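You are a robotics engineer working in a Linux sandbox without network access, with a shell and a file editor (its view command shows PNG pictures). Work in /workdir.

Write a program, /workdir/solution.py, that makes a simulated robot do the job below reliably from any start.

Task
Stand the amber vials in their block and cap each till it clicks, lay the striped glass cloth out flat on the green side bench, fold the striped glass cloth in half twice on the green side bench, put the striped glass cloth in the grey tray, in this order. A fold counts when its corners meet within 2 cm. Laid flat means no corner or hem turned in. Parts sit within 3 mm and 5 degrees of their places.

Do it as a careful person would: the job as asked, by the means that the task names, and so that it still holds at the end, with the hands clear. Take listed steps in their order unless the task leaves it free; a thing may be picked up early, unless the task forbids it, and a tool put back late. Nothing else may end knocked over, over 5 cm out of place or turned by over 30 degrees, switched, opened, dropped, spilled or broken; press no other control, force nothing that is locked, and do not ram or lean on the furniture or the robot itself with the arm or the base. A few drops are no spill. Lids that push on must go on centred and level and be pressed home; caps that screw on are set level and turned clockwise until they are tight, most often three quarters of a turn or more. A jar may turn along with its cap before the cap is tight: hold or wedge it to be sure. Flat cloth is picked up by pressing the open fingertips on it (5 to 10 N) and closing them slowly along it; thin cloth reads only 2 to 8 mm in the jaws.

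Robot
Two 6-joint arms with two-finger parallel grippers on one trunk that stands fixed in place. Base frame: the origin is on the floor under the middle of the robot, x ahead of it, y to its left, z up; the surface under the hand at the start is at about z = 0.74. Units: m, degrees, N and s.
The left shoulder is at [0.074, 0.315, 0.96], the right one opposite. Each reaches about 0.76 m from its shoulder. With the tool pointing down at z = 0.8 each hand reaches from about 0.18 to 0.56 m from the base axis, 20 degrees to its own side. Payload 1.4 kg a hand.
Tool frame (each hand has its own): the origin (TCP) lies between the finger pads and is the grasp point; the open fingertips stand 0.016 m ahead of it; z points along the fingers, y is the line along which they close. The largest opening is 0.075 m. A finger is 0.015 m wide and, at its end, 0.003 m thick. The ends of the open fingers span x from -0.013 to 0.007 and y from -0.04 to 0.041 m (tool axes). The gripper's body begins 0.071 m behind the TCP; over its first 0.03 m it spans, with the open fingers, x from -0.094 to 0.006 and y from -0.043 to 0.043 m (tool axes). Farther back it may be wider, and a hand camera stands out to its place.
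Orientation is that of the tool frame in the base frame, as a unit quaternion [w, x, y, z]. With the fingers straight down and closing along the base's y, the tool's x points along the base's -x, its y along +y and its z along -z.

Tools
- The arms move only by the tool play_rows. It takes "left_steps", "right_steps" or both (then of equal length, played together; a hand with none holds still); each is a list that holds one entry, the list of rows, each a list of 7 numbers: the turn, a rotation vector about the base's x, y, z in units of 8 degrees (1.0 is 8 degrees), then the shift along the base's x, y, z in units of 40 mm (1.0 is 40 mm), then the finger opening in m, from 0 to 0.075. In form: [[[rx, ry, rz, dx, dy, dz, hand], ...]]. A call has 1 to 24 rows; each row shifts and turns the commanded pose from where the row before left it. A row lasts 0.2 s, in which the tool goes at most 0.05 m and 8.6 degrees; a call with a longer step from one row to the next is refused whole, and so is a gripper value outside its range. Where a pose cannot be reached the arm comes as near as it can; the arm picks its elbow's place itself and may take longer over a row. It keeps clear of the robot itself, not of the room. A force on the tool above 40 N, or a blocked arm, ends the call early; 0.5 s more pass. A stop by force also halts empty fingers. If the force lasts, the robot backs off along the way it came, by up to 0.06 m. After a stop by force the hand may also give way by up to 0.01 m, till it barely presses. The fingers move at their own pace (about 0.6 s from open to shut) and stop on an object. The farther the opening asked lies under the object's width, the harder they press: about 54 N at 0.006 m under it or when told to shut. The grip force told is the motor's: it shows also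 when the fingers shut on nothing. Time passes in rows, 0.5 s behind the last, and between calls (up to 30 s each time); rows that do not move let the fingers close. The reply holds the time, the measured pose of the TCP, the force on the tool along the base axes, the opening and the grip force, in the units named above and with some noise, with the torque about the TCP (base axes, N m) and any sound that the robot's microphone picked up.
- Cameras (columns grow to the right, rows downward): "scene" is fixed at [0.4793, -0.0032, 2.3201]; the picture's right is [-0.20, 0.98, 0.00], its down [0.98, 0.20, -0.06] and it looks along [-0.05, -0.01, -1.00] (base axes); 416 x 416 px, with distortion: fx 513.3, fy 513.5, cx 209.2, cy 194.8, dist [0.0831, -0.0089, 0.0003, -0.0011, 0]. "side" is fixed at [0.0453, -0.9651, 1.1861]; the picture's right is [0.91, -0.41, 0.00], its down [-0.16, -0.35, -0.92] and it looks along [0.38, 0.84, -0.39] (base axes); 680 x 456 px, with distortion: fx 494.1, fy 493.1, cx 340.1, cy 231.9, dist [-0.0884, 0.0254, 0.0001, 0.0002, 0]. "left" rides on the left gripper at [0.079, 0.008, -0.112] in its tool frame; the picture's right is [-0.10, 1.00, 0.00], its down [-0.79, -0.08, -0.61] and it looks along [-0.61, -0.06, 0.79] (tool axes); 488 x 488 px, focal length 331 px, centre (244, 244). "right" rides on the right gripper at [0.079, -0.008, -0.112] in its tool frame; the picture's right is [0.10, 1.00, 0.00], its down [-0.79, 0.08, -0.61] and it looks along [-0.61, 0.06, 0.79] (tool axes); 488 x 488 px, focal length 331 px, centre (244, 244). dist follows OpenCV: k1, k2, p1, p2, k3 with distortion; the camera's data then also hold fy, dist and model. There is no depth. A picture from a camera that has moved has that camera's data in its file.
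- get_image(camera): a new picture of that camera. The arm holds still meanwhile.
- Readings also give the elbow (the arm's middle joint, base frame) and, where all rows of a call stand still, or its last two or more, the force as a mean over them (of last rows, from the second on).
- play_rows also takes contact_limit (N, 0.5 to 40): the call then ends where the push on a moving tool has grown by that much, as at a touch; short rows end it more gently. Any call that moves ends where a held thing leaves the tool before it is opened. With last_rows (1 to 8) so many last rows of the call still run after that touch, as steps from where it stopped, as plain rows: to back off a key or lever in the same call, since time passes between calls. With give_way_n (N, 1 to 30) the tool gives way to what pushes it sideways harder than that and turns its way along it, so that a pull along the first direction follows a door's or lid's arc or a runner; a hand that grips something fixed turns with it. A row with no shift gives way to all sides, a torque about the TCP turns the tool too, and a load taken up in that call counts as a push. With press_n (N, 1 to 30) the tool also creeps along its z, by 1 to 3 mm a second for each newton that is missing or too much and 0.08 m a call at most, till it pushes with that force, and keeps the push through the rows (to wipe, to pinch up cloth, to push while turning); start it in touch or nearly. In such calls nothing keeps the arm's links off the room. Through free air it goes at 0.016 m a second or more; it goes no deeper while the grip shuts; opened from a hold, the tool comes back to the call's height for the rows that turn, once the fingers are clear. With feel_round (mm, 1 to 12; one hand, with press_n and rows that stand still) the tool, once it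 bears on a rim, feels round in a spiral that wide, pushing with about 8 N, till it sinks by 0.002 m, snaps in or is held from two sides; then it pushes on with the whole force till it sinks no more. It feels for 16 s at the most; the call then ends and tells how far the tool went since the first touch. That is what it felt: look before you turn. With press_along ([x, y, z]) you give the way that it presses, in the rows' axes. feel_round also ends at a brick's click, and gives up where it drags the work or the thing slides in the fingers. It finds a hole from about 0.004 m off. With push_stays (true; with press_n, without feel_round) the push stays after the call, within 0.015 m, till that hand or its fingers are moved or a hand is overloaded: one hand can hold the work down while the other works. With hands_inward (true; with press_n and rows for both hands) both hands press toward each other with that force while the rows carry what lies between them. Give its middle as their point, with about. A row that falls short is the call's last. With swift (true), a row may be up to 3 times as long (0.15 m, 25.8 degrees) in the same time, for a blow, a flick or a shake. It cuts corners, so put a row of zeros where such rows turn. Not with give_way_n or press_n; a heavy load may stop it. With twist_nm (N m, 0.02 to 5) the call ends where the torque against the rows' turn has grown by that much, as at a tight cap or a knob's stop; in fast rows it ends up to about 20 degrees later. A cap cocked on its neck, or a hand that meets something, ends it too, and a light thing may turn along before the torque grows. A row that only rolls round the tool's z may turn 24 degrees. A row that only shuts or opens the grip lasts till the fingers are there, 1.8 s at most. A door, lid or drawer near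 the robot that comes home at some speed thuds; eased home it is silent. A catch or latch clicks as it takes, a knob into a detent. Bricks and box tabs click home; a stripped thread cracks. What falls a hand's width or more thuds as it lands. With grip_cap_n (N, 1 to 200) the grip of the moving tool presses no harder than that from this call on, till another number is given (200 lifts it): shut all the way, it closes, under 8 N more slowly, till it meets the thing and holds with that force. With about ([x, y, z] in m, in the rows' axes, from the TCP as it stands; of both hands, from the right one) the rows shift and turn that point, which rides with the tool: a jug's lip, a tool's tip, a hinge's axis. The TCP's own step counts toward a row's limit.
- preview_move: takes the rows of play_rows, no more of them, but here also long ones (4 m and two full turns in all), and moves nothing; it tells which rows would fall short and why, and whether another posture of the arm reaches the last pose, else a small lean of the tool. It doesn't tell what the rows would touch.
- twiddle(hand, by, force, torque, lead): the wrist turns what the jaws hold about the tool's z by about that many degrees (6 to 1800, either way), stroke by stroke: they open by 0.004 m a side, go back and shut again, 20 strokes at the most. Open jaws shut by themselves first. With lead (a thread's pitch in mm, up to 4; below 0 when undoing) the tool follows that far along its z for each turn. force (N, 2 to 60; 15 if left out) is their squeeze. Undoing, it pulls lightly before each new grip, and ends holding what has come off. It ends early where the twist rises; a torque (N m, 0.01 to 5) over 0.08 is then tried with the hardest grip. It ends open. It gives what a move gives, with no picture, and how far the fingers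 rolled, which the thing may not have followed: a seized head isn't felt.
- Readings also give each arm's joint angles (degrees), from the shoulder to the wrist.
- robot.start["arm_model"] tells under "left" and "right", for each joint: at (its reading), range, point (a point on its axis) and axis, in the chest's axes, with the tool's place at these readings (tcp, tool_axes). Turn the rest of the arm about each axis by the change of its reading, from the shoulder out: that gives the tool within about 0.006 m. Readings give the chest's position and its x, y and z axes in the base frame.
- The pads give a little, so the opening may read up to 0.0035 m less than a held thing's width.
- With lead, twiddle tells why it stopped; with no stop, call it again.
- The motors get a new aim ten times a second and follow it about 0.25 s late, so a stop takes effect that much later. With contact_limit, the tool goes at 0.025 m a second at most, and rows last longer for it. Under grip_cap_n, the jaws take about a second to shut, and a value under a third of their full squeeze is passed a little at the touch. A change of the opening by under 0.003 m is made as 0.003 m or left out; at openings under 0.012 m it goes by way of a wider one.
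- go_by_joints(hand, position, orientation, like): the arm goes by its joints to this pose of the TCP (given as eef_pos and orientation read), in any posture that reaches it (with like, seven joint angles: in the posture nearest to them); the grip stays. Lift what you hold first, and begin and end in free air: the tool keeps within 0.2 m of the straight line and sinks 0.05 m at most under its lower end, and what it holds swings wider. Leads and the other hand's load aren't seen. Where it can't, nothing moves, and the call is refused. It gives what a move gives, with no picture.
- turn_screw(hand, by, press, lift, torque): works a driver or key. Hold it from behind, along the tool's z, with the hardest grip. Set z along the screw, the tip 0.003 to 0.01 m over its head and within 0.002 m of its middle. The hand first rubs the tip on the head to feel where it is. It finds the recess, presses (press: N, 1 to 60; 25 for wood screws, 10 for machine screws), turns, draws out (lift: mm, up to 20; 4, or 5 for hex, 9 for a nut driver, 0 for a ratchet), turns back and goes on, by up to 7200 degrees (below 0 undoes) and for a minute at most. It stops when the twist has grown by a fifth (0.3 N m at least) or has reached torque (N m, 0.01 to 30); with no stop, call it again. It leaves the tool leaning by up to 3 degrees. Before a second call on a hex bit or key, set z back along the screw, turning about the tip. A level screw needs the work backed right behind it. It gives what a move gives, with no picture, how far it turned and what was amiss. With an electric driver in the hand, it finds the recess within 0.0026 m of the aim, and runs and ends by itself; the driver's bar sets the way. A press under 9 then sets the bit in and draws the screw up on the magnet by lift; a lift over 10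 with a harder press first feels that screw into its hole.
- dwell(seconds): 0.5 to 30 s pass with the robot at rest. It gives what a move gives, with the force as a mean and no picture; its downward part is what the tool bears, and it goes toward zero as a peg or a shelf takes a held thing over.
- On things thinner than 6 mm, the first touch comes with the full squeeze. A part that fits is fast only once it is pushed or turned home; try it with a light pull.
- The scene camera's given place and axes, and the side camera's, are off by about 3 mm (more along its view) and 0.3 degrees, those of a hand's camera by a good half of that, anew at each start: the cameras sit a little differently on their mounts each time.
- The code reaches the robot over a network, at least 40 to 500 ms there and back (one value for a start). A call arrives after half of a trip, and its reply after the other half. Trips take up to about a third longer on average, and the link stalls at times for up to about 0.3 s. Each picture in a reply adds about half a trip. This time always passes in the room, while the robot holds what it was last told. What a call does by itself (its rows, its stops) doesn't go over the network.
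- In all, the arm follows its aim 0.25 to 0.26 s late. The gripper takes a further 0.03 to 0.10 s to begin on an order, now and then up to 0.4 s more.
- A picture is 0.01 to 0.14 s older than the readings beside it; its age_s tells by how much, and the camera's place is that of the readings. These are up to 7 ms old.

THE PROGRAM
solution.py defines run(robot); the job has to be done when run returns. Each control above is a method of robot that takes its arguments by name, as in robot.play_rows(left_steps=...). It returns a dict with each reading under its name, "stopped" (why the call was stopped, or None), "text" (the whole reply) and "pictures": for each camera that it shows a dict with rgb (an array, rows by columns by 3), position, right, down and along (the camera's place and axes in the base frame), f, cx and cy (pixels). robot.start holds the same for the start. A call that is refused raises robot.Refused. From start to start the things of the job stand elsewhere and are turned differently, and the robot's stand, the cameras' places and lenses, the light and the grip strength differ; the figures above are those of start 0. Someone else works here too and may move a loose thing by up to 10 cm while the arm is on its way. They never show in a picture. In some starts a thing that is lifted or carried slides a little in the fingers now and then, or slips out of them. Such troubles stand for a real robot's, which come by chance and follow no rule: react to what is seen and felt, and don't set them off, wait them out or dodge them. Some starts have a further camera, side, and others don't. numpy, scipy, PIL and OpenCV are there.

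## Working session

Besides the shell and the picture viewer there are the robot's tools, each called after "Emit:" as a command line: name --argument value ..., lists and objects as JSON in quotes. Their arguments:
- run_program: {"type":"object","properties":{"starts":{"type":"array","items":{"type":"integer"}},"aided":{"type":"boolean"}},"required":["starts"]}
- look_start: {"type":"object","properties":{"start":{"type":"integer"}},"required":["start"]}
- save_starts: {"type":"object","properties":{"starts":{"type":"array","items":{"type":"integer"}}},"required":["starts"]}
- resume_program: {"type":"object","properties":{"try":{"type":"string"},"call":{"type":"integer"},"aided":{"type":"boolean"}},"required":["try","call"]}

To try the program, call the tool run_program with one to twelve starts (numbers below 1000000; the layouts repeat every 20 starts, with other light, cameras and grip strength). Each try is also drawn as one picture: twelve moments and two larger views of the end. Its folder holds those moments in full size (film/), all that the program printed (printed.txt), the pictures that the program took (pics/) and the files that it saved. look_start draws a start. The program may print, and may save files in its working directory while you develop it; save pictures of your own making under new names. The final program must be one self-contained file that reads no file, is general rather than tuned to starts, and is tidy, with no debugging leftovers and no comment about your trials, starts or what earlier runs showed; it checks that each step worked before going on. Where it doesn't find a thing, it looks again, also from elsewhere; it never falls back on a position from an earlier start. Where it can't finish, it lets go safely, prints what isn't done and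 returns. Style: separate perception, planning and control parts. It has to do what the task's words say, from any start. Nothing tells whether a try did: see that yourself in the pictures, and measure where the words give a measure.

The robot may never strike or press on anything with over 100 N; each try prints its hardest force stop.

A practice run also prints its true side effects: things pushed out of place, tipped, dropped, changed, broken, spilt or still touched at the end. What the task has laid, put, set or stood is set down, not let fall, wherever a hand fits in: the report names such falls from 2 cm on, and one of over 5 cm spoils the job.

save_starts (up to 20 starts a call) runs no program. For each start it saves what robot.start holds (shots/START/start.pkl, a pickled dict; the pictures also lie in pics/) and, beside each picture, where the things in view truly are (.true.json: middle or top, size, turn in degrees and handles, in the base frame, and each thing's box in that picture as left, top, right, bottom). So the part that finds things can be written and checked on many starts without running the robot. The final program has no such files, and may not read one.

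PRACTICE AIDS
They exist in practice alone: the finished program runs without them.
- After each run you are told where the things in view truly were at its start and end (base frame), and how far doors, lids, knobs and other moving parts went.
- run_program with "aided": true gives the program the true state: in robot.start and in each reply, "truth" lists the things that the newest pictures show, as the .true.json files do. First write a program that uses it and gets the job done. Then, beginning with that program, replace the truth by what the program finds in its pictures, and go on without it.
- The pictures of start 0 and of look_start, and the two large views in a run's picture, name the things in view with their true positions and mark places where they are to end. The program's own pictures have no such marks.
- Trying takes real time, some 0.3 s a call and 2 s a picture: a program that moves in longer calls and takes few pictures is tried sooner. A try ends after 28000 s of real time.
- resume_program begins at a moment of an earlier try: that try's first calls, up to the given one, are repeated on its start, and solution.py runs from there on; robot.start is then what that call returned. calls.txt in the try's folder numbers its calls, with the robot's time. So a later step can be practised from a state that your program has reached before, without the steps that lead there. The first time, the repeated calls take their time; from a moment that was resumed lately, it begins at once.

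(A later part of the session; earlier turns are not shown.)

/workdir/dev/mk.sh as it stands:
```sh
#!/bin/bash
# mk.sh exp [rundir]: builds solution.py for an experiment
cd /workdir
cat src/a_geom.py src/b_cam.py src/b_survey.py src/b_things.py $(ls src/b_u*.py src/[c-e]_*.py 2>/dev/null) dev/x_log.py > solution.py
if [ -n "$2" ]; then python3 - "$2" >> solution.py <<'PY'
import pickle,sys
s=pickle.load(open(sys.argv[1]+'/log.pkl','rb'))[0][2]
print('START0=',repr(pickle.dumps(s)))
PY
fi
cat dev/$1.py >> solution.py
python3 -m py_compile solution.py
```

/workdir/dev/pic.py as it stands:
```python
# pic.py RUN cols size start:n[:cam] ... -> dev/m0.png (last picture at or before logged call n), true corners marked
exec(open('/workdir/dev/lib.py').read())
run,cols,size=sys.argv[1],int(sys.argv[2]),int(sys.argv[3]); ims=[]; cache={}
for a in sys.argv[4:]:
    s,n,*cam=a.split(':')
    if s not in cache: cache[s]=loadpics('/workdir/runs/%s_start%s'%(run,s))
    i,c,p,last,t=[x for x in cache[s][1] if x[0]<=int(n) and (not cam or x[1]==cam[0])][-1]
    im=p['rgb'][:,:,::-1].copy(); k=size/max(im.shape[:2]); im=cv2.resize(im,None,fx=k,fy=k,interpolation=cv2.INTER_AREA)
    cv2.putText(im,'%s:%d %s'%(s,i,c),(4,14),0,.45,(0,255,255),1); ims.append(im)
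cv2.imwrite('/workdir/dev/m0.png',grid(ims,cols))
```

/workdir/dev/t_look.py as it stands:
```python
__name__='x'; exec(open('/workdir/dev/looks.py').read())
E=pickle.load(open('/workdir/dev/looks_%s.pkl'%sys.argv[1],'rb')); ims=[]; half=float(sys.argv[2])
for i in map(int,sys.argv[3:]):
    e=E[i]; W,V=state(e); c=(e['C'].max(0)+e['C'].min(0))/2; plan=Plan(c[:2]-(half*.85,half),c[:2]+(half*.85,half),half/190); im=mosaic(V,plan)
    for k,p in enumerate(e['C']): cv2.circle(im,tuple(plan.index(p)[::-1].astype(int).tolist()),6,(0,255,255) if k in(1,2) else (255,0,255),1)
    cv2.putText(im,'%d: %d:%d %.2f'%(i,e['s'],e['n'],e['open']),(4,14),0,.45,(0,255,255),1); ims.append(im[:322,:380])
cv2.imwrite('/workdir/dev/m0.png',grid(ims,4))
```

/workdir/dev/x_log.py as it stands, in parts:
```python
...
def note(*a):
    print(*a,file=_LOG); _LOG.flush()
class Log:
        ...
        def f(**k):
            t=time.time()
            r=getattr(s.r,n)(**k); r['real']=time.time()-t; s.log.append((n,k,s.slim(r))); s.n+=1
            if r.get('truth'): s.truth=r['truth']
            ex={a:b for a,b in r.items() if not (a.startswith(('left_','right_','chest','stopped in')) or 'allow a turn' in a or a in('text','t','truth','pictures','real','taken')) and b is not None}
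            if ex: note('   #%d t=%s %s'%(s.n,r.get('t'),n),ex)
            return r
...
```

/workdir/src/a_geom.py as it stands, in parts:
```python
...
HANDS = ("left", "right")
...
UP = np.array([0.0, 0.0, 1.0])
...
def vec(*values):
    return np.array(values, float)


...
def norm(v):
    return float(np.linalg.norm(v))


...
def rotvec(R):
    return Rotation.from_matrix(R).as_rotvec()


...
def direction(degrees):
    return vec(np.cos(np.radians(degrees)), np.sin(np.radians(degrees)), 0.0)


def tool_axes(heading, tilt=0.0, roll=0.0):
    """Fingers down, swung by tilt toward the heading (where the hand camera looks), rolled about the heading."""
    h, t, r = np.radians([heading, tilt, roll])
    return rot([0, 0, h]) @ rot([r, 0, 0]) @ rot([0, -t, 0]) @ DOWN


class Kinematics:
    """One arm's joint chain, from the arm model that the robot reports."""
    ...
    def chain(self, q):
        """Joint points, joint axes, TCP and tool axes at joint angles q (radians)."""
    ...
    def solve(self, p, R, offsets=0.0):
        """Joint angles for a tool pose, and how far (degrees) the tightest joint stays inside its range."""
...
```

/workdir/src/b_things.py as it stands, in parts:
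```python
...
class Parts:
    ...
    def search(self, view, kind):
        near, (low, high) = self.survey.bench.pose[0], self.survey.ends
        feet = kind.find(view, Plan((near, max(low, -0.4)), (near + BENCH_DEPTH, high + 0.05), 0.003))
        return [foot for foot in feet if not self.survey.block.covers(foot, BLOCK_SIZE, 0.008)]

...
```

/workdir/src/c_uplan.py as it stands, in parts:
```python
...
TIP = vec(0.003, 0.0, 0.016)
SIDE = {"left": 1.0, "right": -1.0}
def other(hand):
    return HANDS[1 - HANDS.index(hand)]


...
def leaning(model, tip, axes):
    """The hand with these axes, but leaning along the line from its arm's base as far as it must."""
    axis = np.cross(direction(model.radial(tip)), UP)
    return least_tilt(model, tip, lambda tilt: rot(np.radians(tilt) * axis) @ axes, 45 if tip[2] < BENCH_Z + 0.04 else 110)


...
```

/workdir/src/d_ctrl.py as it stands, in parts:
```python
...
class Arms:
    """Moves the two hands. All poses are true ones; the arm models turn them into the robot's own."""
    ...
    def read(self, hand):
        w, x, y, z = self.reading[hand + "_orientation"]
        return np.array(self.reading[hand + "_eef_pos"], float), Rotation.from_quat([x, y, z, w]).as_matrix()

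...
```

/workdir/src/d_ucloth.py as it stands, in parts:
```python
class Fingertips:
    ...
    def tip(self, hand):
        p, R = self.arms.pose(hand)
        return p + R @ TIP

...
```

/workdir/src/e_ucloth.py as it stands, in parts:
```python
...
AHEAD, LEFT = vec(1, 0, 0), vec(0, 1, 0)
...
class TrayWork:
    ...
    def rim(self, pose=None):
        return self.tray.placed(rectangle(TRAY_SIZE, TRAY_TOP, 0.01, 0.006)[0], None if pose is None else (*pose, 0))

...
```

View /workdir/dev/m0.png

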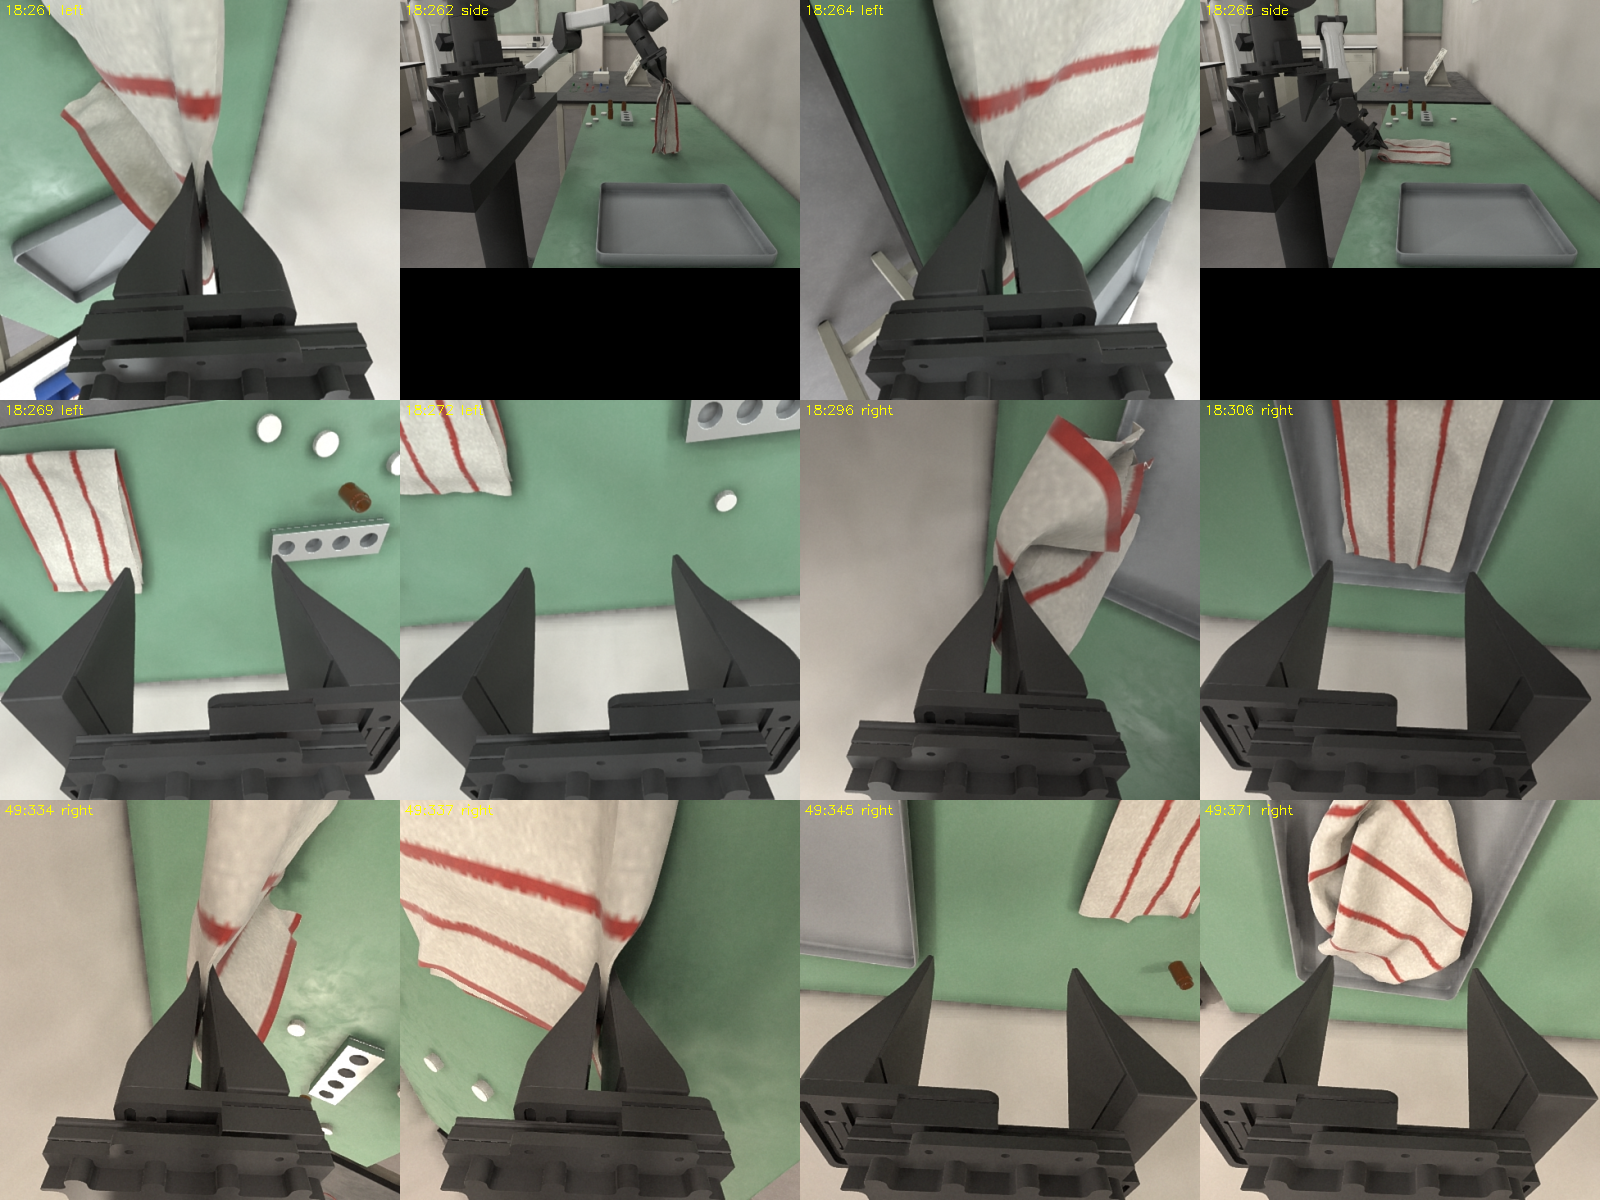

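```bash
cd /workdir; python3 - <<'E'
import cv2,numpy as np,glob
d='runs/018_start18/'
print([f[-22:] for f in sorted(glob.glob(d+'s2*'))+sorted(glob.glob(d+'s3*'))])
def c(f,x,y,w,h,k): return cv2.resize(cv2.imread(glob.glob(d+f)[0])[y:y+h,x:x+w],None,fx=k,fy=k,interpolation=cv2.INTER_CUBIC)
a=[c('s26*hanging_side.png',370,100,160,180,3),c('s26*laid_side.png',260,180,190,120,4.5)[:540,:855]]
cv2.imwrite('dev/m0.png',np.hstack(a))
E
which gcc g++ cc; python3 -c "import numba" ; nproc
```

```text
['/s235_hanging_side.png', '8/s252_middle_side.png', '/s260_hanging_left.png', '/s261_hanging_side.png', 't18/s263_laid_left.png', 't18/s264_laid_side.png', '/s294_hanging_side.png', 's295_hanging_right.png', 't18/s297_laid_side.png', '18/s298_laid_right.png', 'rt18/s304_end_side.png', 't18/s305_end_right.png']
2which: no gcc in (/usr/local/sbin:/usr/local/bin:/usr/sbin:/usr/bin:/sbin:/bin)
which: no g++ in (/usr/local/sbin:/usr/local/bin:/usr/sbin:/usr/bin:/sbin:/bin)
which: no cc in (/usr/local/sbin:/usr/local/bin:/usr/sbin:/usr/bin:/sbin:/bin)
Traceback (most recent call last):
  File "<string>", line 1, in <module>
    import numba
ModuleNotFoundError: No module named 'numba'
```

View /workdir/dev/m0.png

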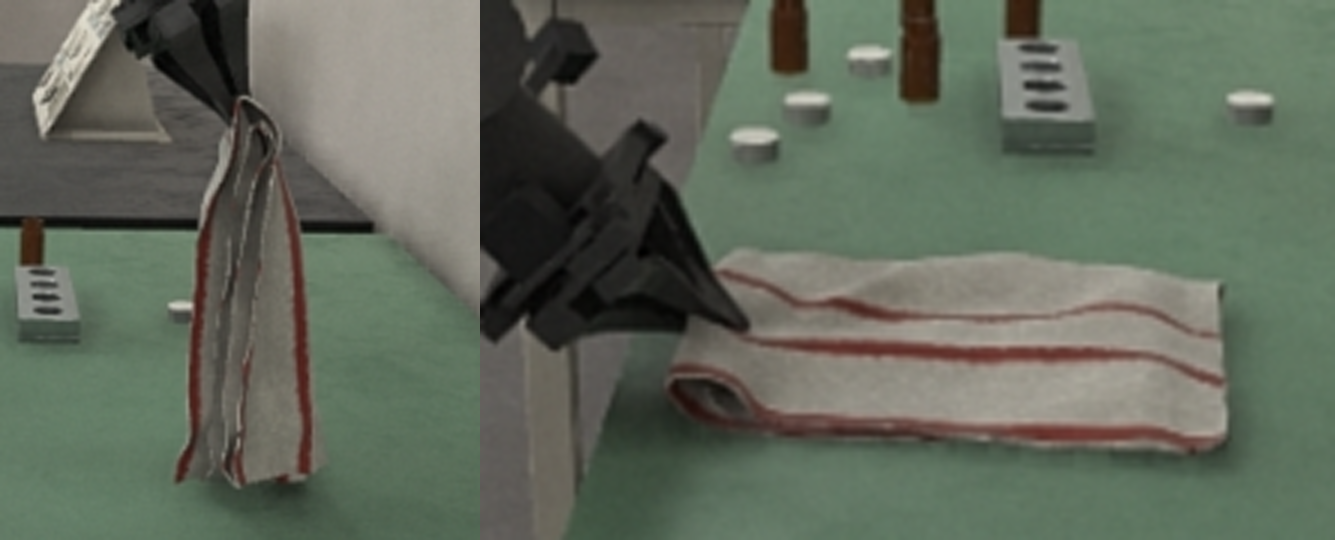

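```bash
cd /workdir
sed -n 60,186p src/a_geom.py; cat src/d_ctrl.py
```

```text
    return rot([0, 0, h]) @ rot([r, 0, 0]) @ rot([0, -t, 0]) @ DOWN


class Kinematics:
    """One arm's joint chain, from the arm model that the robot reports."""

    def __init__(self, model, chest):
        used = [0, 1, 3, 4, 5, 6]
        points = np.array(model["point"], float)[used] + chest
        axes = np.array([unit(model["axis"][i]) for i in used])
        tcp, R = np.array(model["tcp"], float) + chest, np.array(model["tool_axes"], float).T
        for j, angle in enumerate(np.radians(np.array(model["at"])[used])):
            back = rot(-angle * axes[j])
            points[j + 1:] = points[j] + (points[j + 1:] - points[j]) @ back.T
            axes[j + 1:] = axes[j + 1:] @ back.T
            tcp, R = points[j] + back @ (tcp - points[j]), back @ R
        self.points, self.axes, self.tcp, self.R = points, np.round(axes), tcp, np.round(R)
        self.limits = np.radians(np.array(model["range"], float)[used])
        self.base = points[0, :2]
        self.wrist = vec(points[5, 0], points[0, 1], points[5, 2])
        self.wrist_in_tool = self.R.T @ (self.wrist - tcp)

    def chain(self, q):
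        """Joint points, joint axes, TCP and tool axes at joint angles q (radians)."""
        R, shift = np.eye(3), np.zeros(3)
        points, axes = np.empty((6, 3)), np.empty((6, 3))
        for j in range(6):
            points[j], axes[j] = R @ self.points[j] + shift, R @ self.axes[j]
            R = R @ rot(q[j] * self.axes[j])
            shift = points[j] - R @ self.points[j]
        return points, axes, R @ self.tcp + shift, R @ self.R

    def forward(self, q):
        return self.chain(q)[2:]

    def solve(self, p, R, offsets=0.0):
        """Joint angles for a tool pose, and how far (degrees) the tightest joint stays inside its range."""
        P = self.points
        wrist = p + R @ self.wrist_in_tool
        out = wrist[:2] - self.base
        swing = np.arctan2(out[1], out[0])
        local = rot([0, 0, -swing]) @ R
        pitch = np.arctan2(local[0, 2], local[2, 2]) % (2 * np.pi)
        yaw = np.arccos(np.clip(local[1, 2] * self.R[1, 2], -1, 1))
        rest = (rot([0, pitch, 0]) @ rot(yaw * self.axes[4])).T @ local @ self.R.T
        roll = np.arctan2(rest[0, 2], rest[0, 0])
        last = self.wrist[2] - P[3, 2]
        r = np.hypot(*out) - (P[1, 0] - P[0, 0]) - last * np.sin(pitch)
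        z = wrist[2] - P[1, 2] - last * np.cos(pitch)
        upper, fore = P[2, 2] - P[1, 2], np.hypot(*(P[3] - P[2])[[0, 2]])
        cosine = (r * r + z * z - upper ** 2 - fore ** 2) / (2 * upper * fore)
        bend = np.arccos(np.clip(cosine, -1, 1))
        shoulder = np.arctan2(r, z) - np.arctan2(fore * np.sin(bend), upper + fore * np.cos(bend))
        elbow = bend - np.arctan2(*(P[3] - P[2])[[0, 2]])
        q = vec(swing * self.axes[0, 2], shoulder, elbow, pitch - shoulder - elbow, yaw, roll)
        read = q - offsets
        margin = min((read - self.limits[:, 0]).min(), (self.limits[:, 1] - read).min(), (bend - 0.2) / 2)
        return q, float(np.degrees(margin)) - 100 * max(cosine - 1, 0)

    def radial(self, p):
        return bearing(np.asarray(p)[:2] - self.base)

    def distance(self, p):
        return norm(np.asarray(p)[:2] - self.base)


class ArmModel(Kinematics):
    """Kinematics with what calibration finds: joint offsets, sag, the camera's seat and the error at mid-reach."""

    USUAL = np.r_[np.radians([0, -0.3, 0.8, 0, 0, 0, 0.45, 0.15]), np.zeros(9)]
    SPREAD = np.r_[np.radians([0.6, 0.5, 0.8, 2.0, 2.0, 2.0, 0.25, 0.15]), 0.0018, 0.0018, 0.0025, [0.003] * 3,
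                   [0.002] * 3]

    def __init__(self, start, hand):
        super().__init__(start["arm_model"][hand], np.array(start["chest position"], float))
        picture, model = start["pictures"][hand], start["arm_model"][hand]
        tool = Rotation.from_matrix(np.array(model["tool_axes"], float).T).as_matrix()
        camera = Rotation.from_matrix(np.column_stack([picture[k] for k in ("right", "down", "along")])).as_matrix()
        self.seat = tool.T @ (np.array(picture["position"]) - start[hand + "_eef_pos"]), tool.T @ camera
        self.errors = self.USUAL.copy()
        self.middle = vec(self.base[0] + 0.39, self.base[1], 0.8)
        self.middle_joints, self.shifts = self.solve(self.middle, DOWN)[0], {}

    def shift(self):
        """The offset of the whole arm with which its error at mid-reach is the calibrated one."""
        key, q = self.errors[:8].tobytes(), self.middle_joints
        if key not in self.shifts:
            self.shifts = {key: self.middle - self.forward(q + self.deviation(q))[0]}
        return self.shifts[key] + self.errors[14:]

    def deviation(self, q):
        e = self.errors
        return e[:6] + vec(0, e[6] * (np.sin(q[1]) - 0.6), 0, e[7] * np.tanh(4 * np.sin(q[1:4].sum())), 0, 0)

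    def pose(self, q):
        """The tool's true pose at the joint readings q."""
        p, R = self.forward(q + self.deviation(q))
        return p + self.shift(), R

    def joints(self, p, R):
        """The joint readings at which the tool truly has this pose."""
        q = self.solve(p - self.shift(), R)[0]
        return q - self.deviation(q - self.deviation(q))

    def margin(self, p, R):
        return self.solve(p - self.shift(), R, self.errors[:6])[1]

    def true_seat(self):
        return self.seat[0] + self.seat[1] @ self.errors[8:11], self.seat[1] @ rot(self.errors[11:14])

    def camera(self, p, R):
        position, axes = self.true_seat()
        return p + R @ position, R @ axes


FINGERTIPS = np.array([[0.004, -0.0395, 0.0139], [0.004, 0.0395, 0.0139]])


def gripper_slabs(opening):
    """The fingers and the gripper's body as convex pieces of eight corners each, in the tool's axes."""
    fin = [(0.016, -0.007, 0.003), (-0.004, -0.024, 0.009), (-0.026, -0.05, 0.017), (-0.045, -0.094, 0.028),
           (-0.058, -0.094, 0.028)]
    slabs = [[(x, side * (opening / 2 + y), z) for z, far, thick in pair for x in (0.007, far) for y in (0, thick)]
             for pair in zip(fin, fin[1:]) for side in (-1, 1)]
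    for zs, half in (((-0.056, -0.068), opening / 2 + 0.028), ((-0.068, -0.085), 0.048)):
        slabs.append([(x, y, z) for z in zs for x in (0.007, -0.094) for y in (-half, half)])
    return np.array(slabs)


# =====================================================================================================
# Control
# =====================================================================================================

ROW_SHIFT, ROW_TURN, ROW_TIME, ROWS_PER_CALL = 0.04, 8.0, 0.2, 24
JOINT_STIFFNESS = vec(80, 80, 80, 10, 10, 10)


class Trouble(Exception):
    """A step that did not work."""


class Friction:
    """How far an arm's joints trail their command: by an offset, and by a lag against the way each last moved."""

    def __init__(self):
        self.state = np.column_stack([np.zeros(6), np.radians([0.18, 0.8, 0.55, 0.4, 0.35, 0.3])])
        self.doubt = np.tile(np.diag(np.radians([0.3, 0.1]) ** 2), (6, 1, 1))
        self.side = np.zeros(6)

    def commands(self, at, command, path):
        """Joint commands with which joints that stand at these angles follow the path."""
        commands = []
        for wanted in path:
            moving = np.abs(wanted - at) > np.radians(0.06)
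            self.side, at = np.where(moving, np.sign(wanted - at), self.side), np.where(moving, wanted, at)
            command = np.where(moving, wanted + self.state[:, 0] + self.side * self.state[:, 1], command)
            commands.append(command)
        return commands

    def blur(self, degrees):
        self.doubt[:, 0, 0] += np.radians(degrees) ** 2

    def learn(self, trail):
        for j in np.nonzero(self.side)[0]:
            slope = vec(1, self.side[j])
            gain = self.doubt[j] @ slope / (slope @ self.doubt[j] @ slope + np.radians(0.18) ** 2)
            self.state[j] += gain * (trail[j] - slope @ self.state[j])
            self.doubt[j] += np.diag(np.radians([0.04, 0.01]) ** 2) - np.outer(gain, slope @ self.doubt[j])


class Arms:
    """Moves the two hands. All poses are true ones; the arm models turn them into the robot's own."""

    def __init__(self, robot):
        self.robot, self.reading, self.heard = robot, robot.start, ""
        self.model = {h: ArmModel(robot.start, h) for h in HANDS}
        self.friction = {h: Friction() for h in HANDS}
        self.told = {h: self.read(h) for h in HANDS}
        self.goal = {h: self.pose(h) for h in HANDS}
        self.jaws = {h: OPEN for h in HANDS}

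    def read(self, hand):
        w, x, y, z = self.reading[hand + "_orientation"]
        return np.array(self.reading[hand + "_eef_pos"], float), Rotation.from_quat([x, y, z, w]).as_matrix()

    def joints(self, hand):
        return self.model[hand].solve(*self.read(hand))[0]

    def pose(self, hand):
        return self.model[hand].pose(self.joints(hand))

    def opening(self, hand):
        return float(self.reading[hand + "_opening"])

    def force(self, hand):
        return np.array(self.reading.get(hand + "_mean force", self.reading[hand + "_force"]), float)

    def picture(self, camera, **options):
        picture = self.robot.get_image(camera=camera)["pictures"][camera]
        return HandView(picture, self.model[camera], self.opening(camera), **options) if camera in HANDS else View(picture)

    def send(self, tracks, **options):
        """Plays one commanded (position, axes, opening) per row and hand. Tells why it stopped, if it did."""
        rows, paths = {h: [] for h in tracks}, {h: [self.told[h]] for h in tracks}
        for row in zip(*tracks.values()):
            steps = {h: (rotvec(R @ paths[h][-1][1].T), p - paths[h][-1][0]) for h, (p, R, _) in zip(tracks, row)}
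            parts = int(max(max(np.degrees(norm(turn)) / 8.5, norm(shift) / 0.049) for turn, shift in steps.values())) + 1
            for (hand, (turn, shift)), (_, _, jaws) in list(zip(steps.items(), row)) * parts:
                values = *np.degrees(turn) / parts / ROW_TURN, *shift / parts / ROW_SHIFT, np.clip(jaws, 0, OPEN)
                rows[hand].append([float(v) for v in values])
                paths[hand].append((paths[hand][-1][0] + shift / parts, rot(turn / parts) @ paths[hand][-1][1]))
        count, self.heard = len(next(iter(rows.values()))), ""
        size = int(np.ceil(count / np.ceil(count / ROWS_PER_CALL)))
        for first in range(0, count, size):
            self.reading = self.robot.play_rows(**{h + "_steps": [rows[h][first:first + size]] for h in rows}, **options)
            self.heard += self.reading["text"]
            for hand in rows:
                self.jaws[hand], self.told[hand] = rows[hand][first:first + size][-1][6], paths[hand][first:first + size + 1][-1]
            stopped = self.reading["stopped"] or next((key for key in self.reading if "out of reach" in key), None)
            if stopped:
                self.relax(*rows)
                return stopped
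        return None

    def relax(self, *hands):
        """Makes the pose that a hand has got to its command and its goal, so that it no longer presses or pulls."""
        for hand in hands:
            at, self.told[hand] = self.reading, self.read(hand)
            try:
                self.reading = self.robot.go_by_joints(hand=hand, position=at[hand + "_eef_pos"],
                                                       orientation=at[hand + "_orientation"], like=at[hand + "_joint angles"])
            except self.robot.Refused:
                self.friction[hand].blur(1.0)
            self.goal[hand], self.friction[hand].side = self.pose(hand), np.zeros(6)

    def follow(self, tracks, **options):
        """Leads the hands along true (position, axes, opening) rows, allowing for the joints' friction."""
        commanded = {}
        for hand, track in tracks.items():
            model, path = self.model[hand], [self.model[hand].joints(p, R) for p, R, _ in track]
            commands = self.friction[hand].commands(self.joints(hand), model.solve(*self.told[hand])[0], path)
            commanded[hand] = [(*model.forward(q), row[2]) for q, row in zip(commands, track)]
            self.friction[hand].blur(0.1 * min(norm(path[-1] - self.joints(hand)), 1.0))
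            self.goal[hand] = track[-1][:2]
        return self.send(commanded, **options)

    def through(self, stations, speed=0.2, **options):
        """Moves through stations, each {hand: (position, axes[, opening])}; the hands arrive together."""
        return self.follow(plan_rows(self.model, self.goal, self.jaws, stations, speed), **options)

    def move(self, hand, p, R=None, jaws=None, **options):
        R = self.goal[hand][1] if R is None else R
        return self.through([{hand: (p, R, self.jaws[hand] if jaws is None else jaws)}], **options)

    def shift(self, hand, by, **options):
        return self.move(hand, self.goal[hand][0] + by, **options)

    def hold(self, jaws, rows=1, **options):
        """Keeps the commands and sets the {hand: opening}."""
        return self.send({h: [(*self.told[h], jaws[h])] * rows for h in jaws}, **options)

    def settle(self, *hands, within=0.001, tries=2):
        """Brings hands that are in free air closer to their goals."""
        for attempt in range(tries + 1):
            tracks = {}
            for hand in hands:
                self.friction[hand].learn(self.model[hand].solve(*self.told[hand])[0] - self.joints(hand))
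                (p, R), (goal, axes) = self.pose(hand), self.goal[hand]
                if norm(p - goal) > within or norm(rotvec(R @ axes.T)) > 12 * within:
                    tracks[hand] = [(goal, axes, self.jaws[hand])]
            if not tracks or attempt == tries or self.follow(tracks):
                return

    def lead(self, hand, force):
        """By how much the joints' commands must lead the joints for this force at the TCP."""
        points, axes, tcp, _ = self.model[hand].chain(self.joints(hand))
        return np.cross(axes, tcp - points) @ force / JOINT_STIFFNESS

    def push(self, forces, rows=4):
        """Adds {hand: force} to what the hands exert."""
        tracks = {}
        for hand, force in forces.items():
            model, lead = self.model[hand], self.lead(hand, force)
            told = model.solve(*self.told[hand])[0]
            tracks[hand] = [(*model.forward(told + lead * min(k / rows, 1)), self.jaws[hand]) for k in range(1, rows + 2)]
        return self.send(tracks)

    def feel_down(self, hand, newtons):
        """Presses what is held down and feels round until it sinks."""
        if not self.hold({hand: self.jaws[hand]}, rows=2, press_n=newtons, press_along=[0, 0, -1], feel_round=5):
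            self.relax(hand)
```

```bash
cd /workdir; cat > dev/e13.py <<'E'
import os
def go(R):
    S=int(os.getcwd().split('start')[-1].split('_')[0]); rng=np.random.default_rng(S); A=Arms(R); M={h:Kinematics(R.start['arm_model'][h],np.array(R.start['chest position'])) for h in HANDS}; out=[]
    class K:
        def __init__(s,m): s.m=m; s.radial=m.radial
        def margin(s,p,R): return s.m.solve(p,R)[1]
    t0=time.time()
    while len(out)<260 and time.time()-t0<420:
        far=HANDS[rng.integers(2)]; near=other(far); z=rng.choice([.745,.745,.85,.97]); s=rng.uniform(.08,.26); phi=rng.choice([0,0,0,30,60,90])*SIDE[far]
        c=vec(rng.uniform(.40,.50),rng.uniform(-.15,.15),z); tip={far:c+s/2*direction(phi),near:c-s/2*direction(phi)}
        hd={near:phi,far:phi if abs(phi)<50 or rng.random()<.3 else phi-180*SIDE[far]}
        ax={near:tool_axes(hd[near],rng.uniform(0,45),rng.choice([0,0,-25,25])),far:tool_axes(hd[far],rng.uniform(0,25)*(hd[far]!=phi),rng.choice([0,0,-25,25]))}
        path={h:[leaning(K(M[h]),tip[h]+k*SIDE[h]*LEFT+(k>.125)*.05*UP,ax[h]) for k in np.r_[.16,np.arange(.12,-.001,-.008)]] for h in HANDS}
        if any(p is None for h in HANDS for p in path[h]): continue
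        rows={}
        for h in HANDS:
            P=[A.read(h)]+path[h]; rows[h+'_steps']=[[[*map(float,np.degrees(rotvec(b[1]@a[1].T))/8),*map(float,(b[0]-a[0])/.04),.06] for a,b in zip(P,P[1:])]]
        try: r=R.r.preview_move(**rows)
        except R.Refused as e: note('refused',e); continue
        out.append(dict(path=path,text=r['text'],keys={k:v for k,v in r.items() if k not in('pictures','truth')},far=far,s=s,phi=phi))
        if len(out)<6: note(out[-1]['keys'])
    pickle.dump((R.log[0][2],out),open('probe.pkl','wb'))
E
dev/mk.sh e13
```

```text
(no output)
```

Emit:
run_program --starts '[9,18]' --aided true

```text
start 9: the program ran to its end; ended at 53 s after 260 calls; force stops 0; side effects: none; picture: runs/019_start9/film.png
truly, at the start (base frame, m): amber vial middle [0.523, 0.394, 0.766], turned 145.0 degrees; amber vial middle [0.408, 0.372, 0.766], turned 6.0 degrees; amber vial middle [0.633, 0.032, 0.766], turned 15.0 degrees; amber vial middle [0.244, 0.224, 0.766], turned 166.0 degrees; white snap cap middle [0.333, 0.451, 0.746], turned 93.0 degrees; white snap cap middle [0.492, 0.165, 0.746], turned 51.0 degrees; white snap cap middle [0.295, 0.215, 0.746], turned -14.0 degrees; white snap cap middle [0.605, 0.186, 0.746], turned -94.0 degrees; striped glass cloth middle [0.403, -0.215, 0.763], its own corners [[0.511, -0.236, 0.741], [0.452, -0.331, 0.741], [0.393, -0.2, 0.781], [0.354, -0.07, 0.741]], 25% lying open; green side bench top [0.492, -0.14, 0.74], turned -90.0 degrees; grey tray top [0.505, -0.545, 0.744], turned -94.0 degrees; long vial block middle [0.392, 0.23, 0.751], turned -90.0 degrees
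truly, at the end (base frame, m): amber vial middle [0.523, 0.394, 0.766], turned 145.0 degrees; amber vial middle [0.408, 0.372, 0.766], turned 6.0 degrees; amber vial middle [0.633, 0.032, 0.766], turned 15.0 degrees; amber vial middle [0.244, 0.224, 0.766], turned 166.0 degrees; white snap cap middle [0.333, 0.451, 0.746], turned 93.0 degrees; white snap cap middle [0.492, 0.165, 0.746], turned 51.0 degrees; white snap cap middle [0.295, 0.215, 0.746], turned -14.0 degrees; white snap cap middle [0.605, 0.186, 0.746], turned -94.0 degrees; striped glass cloth middle [0.403, -0.215, 0.763], its own corners [[0.511, -0.236, 0.741], [0.452, -0.331, 0.741], [0.393, -0.2, 0.781], [0.354, -0.07, 0.741]], 25% lying open; green side bench top [0.492, -0.14, 0.74], turned -90.0 degrees; grey tray top [0.505, -0.545, 0.744], turned -94.0 degrees; long vial block middle [0.392, 0.23, 0.751], turned -90.0 degrees

start 18: the program ran to its end; ended at 32 s after 260 calls; force stops 0; side effects: none; picture: runs/019_start18/film.png
truly, at the start (base frame, m): amber vial middle [0.415, 0.571, 0.766], turned -3.0 degrees; amber vial middle [0.334, 0.459, 0.766], turned 7.0 degrees; amber vial middle [0.418, 0.4, 0.766], turned 104.0 degrees; amber vial middle [0.485, 0.53, 0.766], turned -175.0 degrees; white snap cap middle [0.326, 0.281, 0.746], turned -18.0 degrees; white snap cap middle [0.351, 0.355, 0.746], turned 41.0 degrees; white snap cap middle [0.385, 0.458, 0.746], turned -88.0 degrees; white snap cap middle [0.616, 0.37, 0.746], turned 100.0 degrees; striped glass cloth middle [0.52, 0.01, 0.762], its own corners [[0.621, 0.027, 0.741], [0.6, -0.076, 0.746], [0.477, 0.024, 0.754], [0.429, 0.136, 0.745]], 27% lying open; green side bench top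 [0.592, 0.01, 0.74], turned -90.0 degrees; grey tray top [0.558, -0.298, 0.744], turned -90.0 degrees; long vial block middle [0.492, 0.38, 0.751], turned -90.0 degrees
truly, at the end (base frame, m): amber vial middle [0.415, 0.571, 0.766], turned -3.0 degrees; amber vial middle [0.334, 0.459, 0.766], turned 7.0 degrees; amber vial middle [0.418, 0.4, 0.766], turned 104.0 degrees; amber vial middle [0.485, 0.53, 0.766], turned -175.0 degrees; white snap cap middle [0.326, 0.281, 0.746], turned -18.0 degrees; white snap cap middle [0.351, 0.355, 0.746], turned 41.0 degrees; white snap cap middle [0.385, 0.458, 0.746], turned -88.0 degrees; white snap cap middle [0.616, 0.37, 0.746], turned 100.0 degrees; striped glass cloth middle [0.52, 0.01, 0.762], its own corners [[0.621, 0.027, 0.741], [0.6, -0.076, 0.746], [0.477, 0.024, 0.754], [0.429, 0.136, 0.745]], 27% lying open; green side bench top [0.592, 0.01, 0.74], turned -90.0 degrees; grey tray top [0.558, -0.298, 0.744], turned -90.0 degrees; long vial block middle [0.492, 0.38, 0.751], turned -90.0 degrees
```

```bash
cd /workdir; head -c 2500 runs/019_start9/note.txt; python3 - <<'E'
import pickle,collections,re
c=collections.Counter()
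for s in (9,18):
    st,out=pickle.load(open(f'runs/019_start{s}/probe.pkl','rb'))
    for o in out:
        for m in set(re.findall(r'row \d+: ([a-z][a-z \']+)',o['text'])): c[m]+=1
print(c); print(st['arm_model']['left'])
E
```

```text
{'stopped': None, 'text': 'every row is in reach', 'every row is in reach': ''}
{'stopped': None, 'text': 'every row is in reach', 'every row is in reach': ''}
{'stopped': None, 'text': 'every row is in reach', 'every row is in reach': ''}
{'stopped': None, 'text': 'every row is in reach', 'every row is in reach': ''}
{'stopped': None, 'text': 'every row is in reach', 'every row is in reach': ''}
real time 126.27540993690491
Counter({'the arm would meet the other arm': 83, "the arm would meet the robot's body": 13})
{'at': [-48.78, 3.59, 0.0, 103.36, 72.54, 90.67, -48.6], 'range': [[-148.0, 173.0], [-88.0, 118.0], [0.0, 0.0], [2.0, 175.0], [-88.0, 88.0], [2.0, 178.0], [-118.0, 118.0]], 'point': [[0.06, 0.3, -0.0409], [0.0732, 0.315, 0.0], [0.0732, 0.315, 0.0], [0.0841, 0.3274, 0.2635], [0.25, 0.5169, 0.2495], [0.2765, 0.5471, 0.1758], [0.2503, 0.5179, 0.1402]], 'axis': [[0.0, 0.0, -1.0], [-0.7522, 0.659, 0.0], [0.0, 0.0, 0.0], [-0.7522, 0.659, 0.0], [-0.7522, 0.659, 0.0], [0.6589, 0.7522, 0.0088], [0.003, -0.0144, 0.9999]], 'slides': [False, False, False, False, False, False, False], 'tcp': [0.2059, 0.5197, 0.0093], 'tool_axes': [[-1.0, -0.0031, 0.003], [-0.0031, 0.9999, 0.0144], [-0.003, 0.0144, -0.9999]]}
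```

```bash
cd /workdir; cat > dev/t_probe.py <<'E'
exec(open('/workdir/dev/rp.py').read())
import re
D=[]
for s in (9,18):
    st,out=pickle.load(open(f'/workdir/runs/019_start{s}/probe.pkl','rb'))
    M={h:Kinematics(st['arm_model'][h],np.array(st['chest position'])) for h in HANDS}
    for o in out:
        m=re.findall(r'row (\d+): ([a-z][a-z \']+)',o['text']); o['first']=min([(int(a),b) for a,b in m],default=None); o['M']=M; D.append(o)
if __name__=='__main__':
    for o in [o for o in D if o['first']][:3]: print(o['text'][:700],'\n')
    def desc(o,k):
        r=[]
        for h in (other(o['far']),o['far']):
            p,R=o['path'][h][k]; t=p+R@TIP; r.append('%s %s z%s'%(h[0],np.round(t*1e3).astype(int),np.round(R[:,2],2)))
        return ' '.join(r)
    import collections
    T=collections.defaultdict(list)
    for o in D:
        if o['first'] is None or 'other' in o['first'][1]: T[abs(o['phi']),int(o['s']*50)*2].append(o['first'] is None)
    for phi in (0,30,60,90): print(phi,[(s,'%d/%d'%(sum(T[phi,s]),len(T[phi,s]))) for s in range(8,26,2)])
    for o in [o for o in D if o['first'] and 'body' in o['first'][1]][:8]: print(o['first'][0],desc(o,o['first'][0]-1))
E
python3 dev/t_probe.py
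```

```text
left hand would fall short: row 16 (row 16: the arm would meet the other arm; short by 0.004 m and 0.0 degrees; another posture of the arm reaches the last pose) 

left hand would fall short: row 16 (row 16: the arm would meet the other arm; short by 0.003 m and 1.0 degrees; no clear posture reaches the last pose from here; it does with the tool turned by [-27.0, 2.0, -13.0] degrees about the base axes) 

right hand would fall short: row 13 (row 13: the arm would meet the other arm; short by 0.004 m and 1.0 degrees; another posture of the arm reaches the last pose) 

0 [(8, '20/28'), (10, '20/31'), (12, '31/40'), (14, '18/22'), (16, '19/27'), (18, '26/33'), (20, '23/30'), (22, '17/24'), (24, '19/24')]
30 [(8, '6/7'), (10, '10/10'), (12, '7/7'), (14, '7/7'), (16, '10/10'), (18, '13/13'), (20, '10/10'), (22, '7/7'), (24, '8/8')]
60 [(8, '4/7'), (10, '8/10'), (12, '13/13'), (14, '9/10'), (16, '7/8'), (18, '15/16'), (20, '11/11'), (22, '10/10'), (24, '9/9')]
90 [(8, '7/10'), (10, '5/9'), (12, '9/10'), (14, '6/6'), (16, '12/12'), (18, '10/10'), (20, '2/2'), (22, '7/7'), (24, '9/9')]
2 r [315 -29 745] z[ 0.5   0.   -0.87] l [552 211 745] z[ 0.07 -0.01 -1.  ]
1 l [294  51 795] z[ 0.52  0.   -0.86] r [ 516 -269  795] z[ 0.    0.42 -0.91]
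1 r [ 276 -297  795] z[ 0.62 -0.   -0.78] l [530  23 795] z[ 0.21 -0.13 -0.97]
1 l [306 129 795] z[ 0.56  0.35 -0.75] r [ 503 -191  795] z[ 0.  0. -1.]
2 l [294  78 745] z[ 0.36 -0.39 -0.85] r [ 516 -162  745] z[ 0.  0. -1.]
1 r [ 320 -208  795] z[ 0.66 -0.32 -0.68] l [513 112 795] z[ 0.05 -0.02 -1.  ]
2 r [304 -36 745] z[ 0.47 -0.2  -0.86] l [506 321 745] z[ 0.  0. -1.]
1 l [338 151 795] z[ 0.66 -0.32 -0.68] r [ 596 -169  795] z[ 0.28  0.07 -0.96]
```

```bash
cd /workdir; cat > dev/t_probe2.py <<'E'
__name__='x'; exec(open('/workdir/dev/t_probe.py').read())
def skel(m,p,R):
    q=m.solve(p,R)[0]; P,_,tcp,_=m.chain(q); w=p+R@m.wrist_in_tool
    return [P[1],P[2],P[3],w,p-.07*R[:,2],p+.016*R[:,2]]
def dists(o,k):
    S=[skel(o['M'][h],*o['path'][h][k]) for h in HANDS]; t=np.linspace(0,1,12)[:,None]
    L=[[a+(b-a)*t for a,b in zip(s,s[1:])] for s in S]
    d=np.array([[np.linalg.norm(a[:,None]-b[None],axis=2).min() for b in L[1]] for a in L[0]]); return np.minimum(d,d.T)
B=[];F=[]
for o in D:
    if o['first'] is None: F.append(dists(o,-1))
    elif 'other' in o['first'][1] and o['first'][0]>2: B.append(dists(o,o['first'][0]-1))
F=np.array(F);B=np.array(B); print(len(F),len(B),'upper fore wristlink hand fingers; free minima'); print(F.min(0)*1e3); print(np.percentile(F,2,axis=0)*1e3)
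lim=F.min(0); ex=(B-lim); w=ex.reshape(len(B),-1).argmin(1)
for k in np.unique(w): print(divmod(k,5),np.sort(np.round(B.reshape(len(B),-1)[w==k,k]*1e3)).astype(int))
m=D[0]['M']['left']; print(m.points,m.tcp,m.wrist_in_tool)
# body
for lab,sel in (('body',[(o,o['first'][0]-1) for o in D if o['first'] and 'body' in o['first'][1]]),('free',[(o,k) for o in D if not o['first'] for k in (0,1,8,-1)])):
    X=[]
    for o,k in sel:
        h=other(o['far']); s=skel(o['M'][h],*o['path'][h][k]); X.append((*s[2][[0,2]],*s[3]))
    X=np.array(X); X=X[np.argsort(X[:,2])]; print(lab); print(X[:10])
E
python3 dev/t_probe2.py
```

```text
424 83 upper fore wristlink hand fingers; free minima
[[250.689  37.24   37.24   75.856 147.947]
 [ 37.24    6.258   3.614  49.118 122.874]
 [ 37.24    3.614  16.676  34.326 102.549]
 [ 75.856  49.118  34.326  36.515  56.628]
 [147.947 122.874 102.549  56.628  60.092]]
[[284.327 108.679 104.195 119.081 175.999]
 [108.679  36.545  36.2    77.649 157.598]
 [104.195  36.2    87.562  89.424 135.888]
 [119.081  77.649  89.424  86.621  85.63 ]
 [175.999 157.598 135.888  85.63   79.013]]
(np.int64(0), np.int64(0)) [291 313 326 335]
(np.int64(0), np.int64(1)) [102 104]
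(np.int64(0), np.int64(3)) [136 139 142 142 143 148 152 154 154 158]
(np.int64(0), np.int64(4)) [186 189 191 194 197 202 203 206 214 214 215 226 235]
(np.int64(1), np.int64(1)) [64]
(np.int64(1), np.int64(3)) [119 131 143]
(np.int64(1), np.int64(4)) [166 175 180 183 184 187 190 191 207]
(np.int64(2), np.int64(4)) [129 139 142 143 145 148 150 153 154 154 155 157 165 169 172 173 175 177 180 185 186 193]
(np.int64(4), np.int64(4)) [ 77  82  85  88  92  94 102 103 103 104 104 104 107 110 113 117 118 131 139]
[[ 0.06   0.3    0.919]
 [ 0.08   0.3    0.96 ]
 [ 0.08   0.3    1.224]
 [ 0.02   0.3    1.469]
 [-0.02   0.3    1.543]
 [ 0.02   0.265  1.543]] [0.064 0.134 1.543] [-0.044 -0.    -0.166]
body
[[ 0.153  1.025  0.199 -0.297  0.967]
 [ 0.215  1.016  0.234 -0.137  0.947]
 [ 0.225  1.045  0.24   0.051  0.975]
 [ 0.239  1.03   0.242  0.054  0.956]
 [ 0.228  1.026  0.248  0.172  0.956]
 [ 0.203  0.998  0.253  0.222  0.947]
 [ 0.252  0.989  0.255  0.027  0.915]
 [ 0.237  1.05   0.26   0.19   0.981]
 [ 0.251  0.997  0.265 -0.029  0.927]
 [ 0.241  0.978  0.273  0.157  0.915]]
free
[[ 0.199  1.067  0.222 -0.018  1.009]
 [ 0.203  1.068  0.222  0.046  1.009]
 [ 0.195  1.066  0.222 -0.074  1.009]
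 [ 0.19   1.115  0.222 -0.114  1.059]
 [ 0.174  1.222  0.227 -0.293  1.171]
 [ 0.18   1.17   0.227 -0.197  1.121]
 [ 0.189  1.172  0.227 -0.133  1.121]
 [ 0.174  1.17   0.227 -0.253  1.121]
 [ 0.21   1.13   0.233 -0.192  1.061]
 [ 0.218  1.082  0.233 -0.152  1.011]]
```

```bash
cd /workdir; cat > dev/t_probe2.py <<'E'
__name__='x'; exec(open('/workdir/dev/t_probe.py').read())
def skel(m,p,R):
    q=m.solve(p,R)[0]; P,_,tcp,_=m.chain(q); w=p+R@m.wrist_in_tool
    return [P[1],P[2],P[3],w,p-.166*R[:,2],p-.07*R[:,2],p+.016*R[:,2]]
ST={}
for s in (9,18):
    st,out=pickle.load(open(f'/workdir/runs/019_start{s}/probe.pkl','rb'))
    ST[s]={h:(np.array(st[h+'_eef_pos']),Rotation.from_quat(np.roll(st[h+'_orientation'],-1)).as_matrix()) for h in HANDS}
def dists(o,h,k,s):
    S=[skel(o['M'][h],*o['path'][h][k]),skel(o['M'][other(h)],*ST[s][other(h)])]; t=np.linspace(0,1,12)[:,None]
    L=[[a+(b-a)*t for a,b in zip(s,s[1:])] for s in S]
    d=np.array([[np.linalg.norm(a[:,None]-b[None],axis=2).min() for b in L[1]] for a in L[0]]); return d
B=[];F=[];Bo=[];Fo=[]
for i,o in enumerate(D):
    s=9 if i<260 else 18
    for h in HANDS:
        m=re.search(h+r' hand would fall short: rows? (\d+)[^:]*: ([a-z \']+)',o['text'])
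        if not m: F.append(dists(o,h,-1,s)); Fo.append((o,h,-1,s))
        elif 'other' in m.group(2) and int(m.group(1))>2: B.append(dists(o,h,int(m.group(1))-1,s)); Bo.append((o,h,int(m.group(1))-1,s))
F=np.array(F);B=np.array(B); print(len(F),len(B),'upper fore link4 link5 hand fingers; free minima'); print(F.min(0)*1e3)
lim=F.min(0); ex=(B-lim); w=ex.reshape(len(B),-1).argmin(1)
print('min dist at boundary',np.sort(np.round(B.reshape(len(B),-1).min(1)*1e3)).astype(int)); print('free',np.sort(np.round(F.reshape(len(F),-1).min(1)*1e3)).astype(int)[:60])
w=B.reshape(len(B),-1).argmin(1)
for k in np.unique(w): print(divmod(int(k),6),np.sort(np.round(B.reshape(len(B),-1)[w==k,k]*1e3)).astype(int))
print(ST)
E
python3 dev/t_probe2.py
```

```text
902 125 upper fore link4 link5 hand fingers; free minima
[[325.275 208.787 173.911 150.381 126.773 125.439]
 [192.478  11.21   18.217  27.114   2.588  29.415]
 [192.146  11.356  35.79   25.493  26.247  29.1  ]
 [190.233  64.439  33.783  25.493  26.247  22.341]
 [190.233  79.037  33.783  31.373  14.763  15.196]
 [252.907 160.978  90.197  90.197  15.196  15.196]]
min dist at boundary [  6   6   9   9  11  14  17  27  29  34  42  53  58  66  67  82  84  86  87  88  97  99 104 104 109 116 120 123 124 126 143 148 148 151 163 163 164 166 169 176 180 182 188 189
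 190 194 198 201 203 206 207 210 211 214 217 224 227 229 241 242 242 244 248 248 255 256 256 261 276 276 277 278 293 300 306 311 311 312 315 328 333 338 347 359 362 370 377 388
 390 403 409 424 424 430 438 439 454 460 465 467 475 475 478 487 491 502 520 521 521 531 532 536 540 542 546 552 555 557 567 568 578 588 590 591 603]
free [  3   3   4  11  11  12  13  16  22  25  27  29  29  32  34  34  37  38  38  38  41  42  42  44  46  49  51  51  52  53  54  55  56  59  59  62  62  63  63  65  68  68  72  75
  77  79  80  81  84  85  86  89  93  94  95  95  97  98  99 100]
(0, 0) [557 578 588 590 591 603]
(1, 0) [409 439 454 478 521 531 532 540 542 552 555 567 568]
(1, 1) [ 11 188]
(1, 2) [  6  87 126 148 151 163 166 169 194 203 210 214 217 224 242 244 255 256 261 312 359]
(1, 4) [ 9 17 82]
(1, 5) [ 27  58  86  99 104 109 116 120 123 164 189 198 311 347 388]
(2, 0) [424]
(2, 2) [180]
(2, 3) [ 6 14]
(2, 4) [  9  29 163]
(2, 5) [ 67 124 211 229]
(3, 0) [276 276 278 293 300 306 311 315 333 338 370 377 390 403 430 460 467 475 491 502 536 546]
(3, 1) [438]
(3, 2) [ 42 182 206 207 362]
(3, 3) [66]
(3, 5) [ 34  53 143 148 176 201 227 241 248 248 256 277 465]
(4, 0) [475]
(4, 4) [88]
(4, 5) [ 84  97 242 328]
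(5, 0) [424 487 520 521]
(5, 5) [104 190]
{9: {'left': (array([0.266, 0.462, 0.968]), array([[-1.   , -0.004, -0.012],
       [-0.004,  1.   ,  0.016],
       [ 0.012,  0.016, -1.   ]])), 'right': (array([ 0.295, -0.155,  1.004]), array([[-1.   , -0.002,  0.002],
       [-0.002,  1.   ,  0.014],
       [-0.002,  0.014, -1.   ]]))}, 18: {'left': (array([0.206, 0.52 , 0.969]), array([[-1.   , -0.004, -0.004],
       [-0.004,  1.   ,  0.014],
       [ 0.004,  0.014, -1.   ]])), 'right': (array([ 0.271, -0.031,  0.971]), array([[-1.   , -0.006,  0.002],
       [-0.006,  1.   ,  0.018],
       [-0.002,  0.018, -1.   ]]))}}
```

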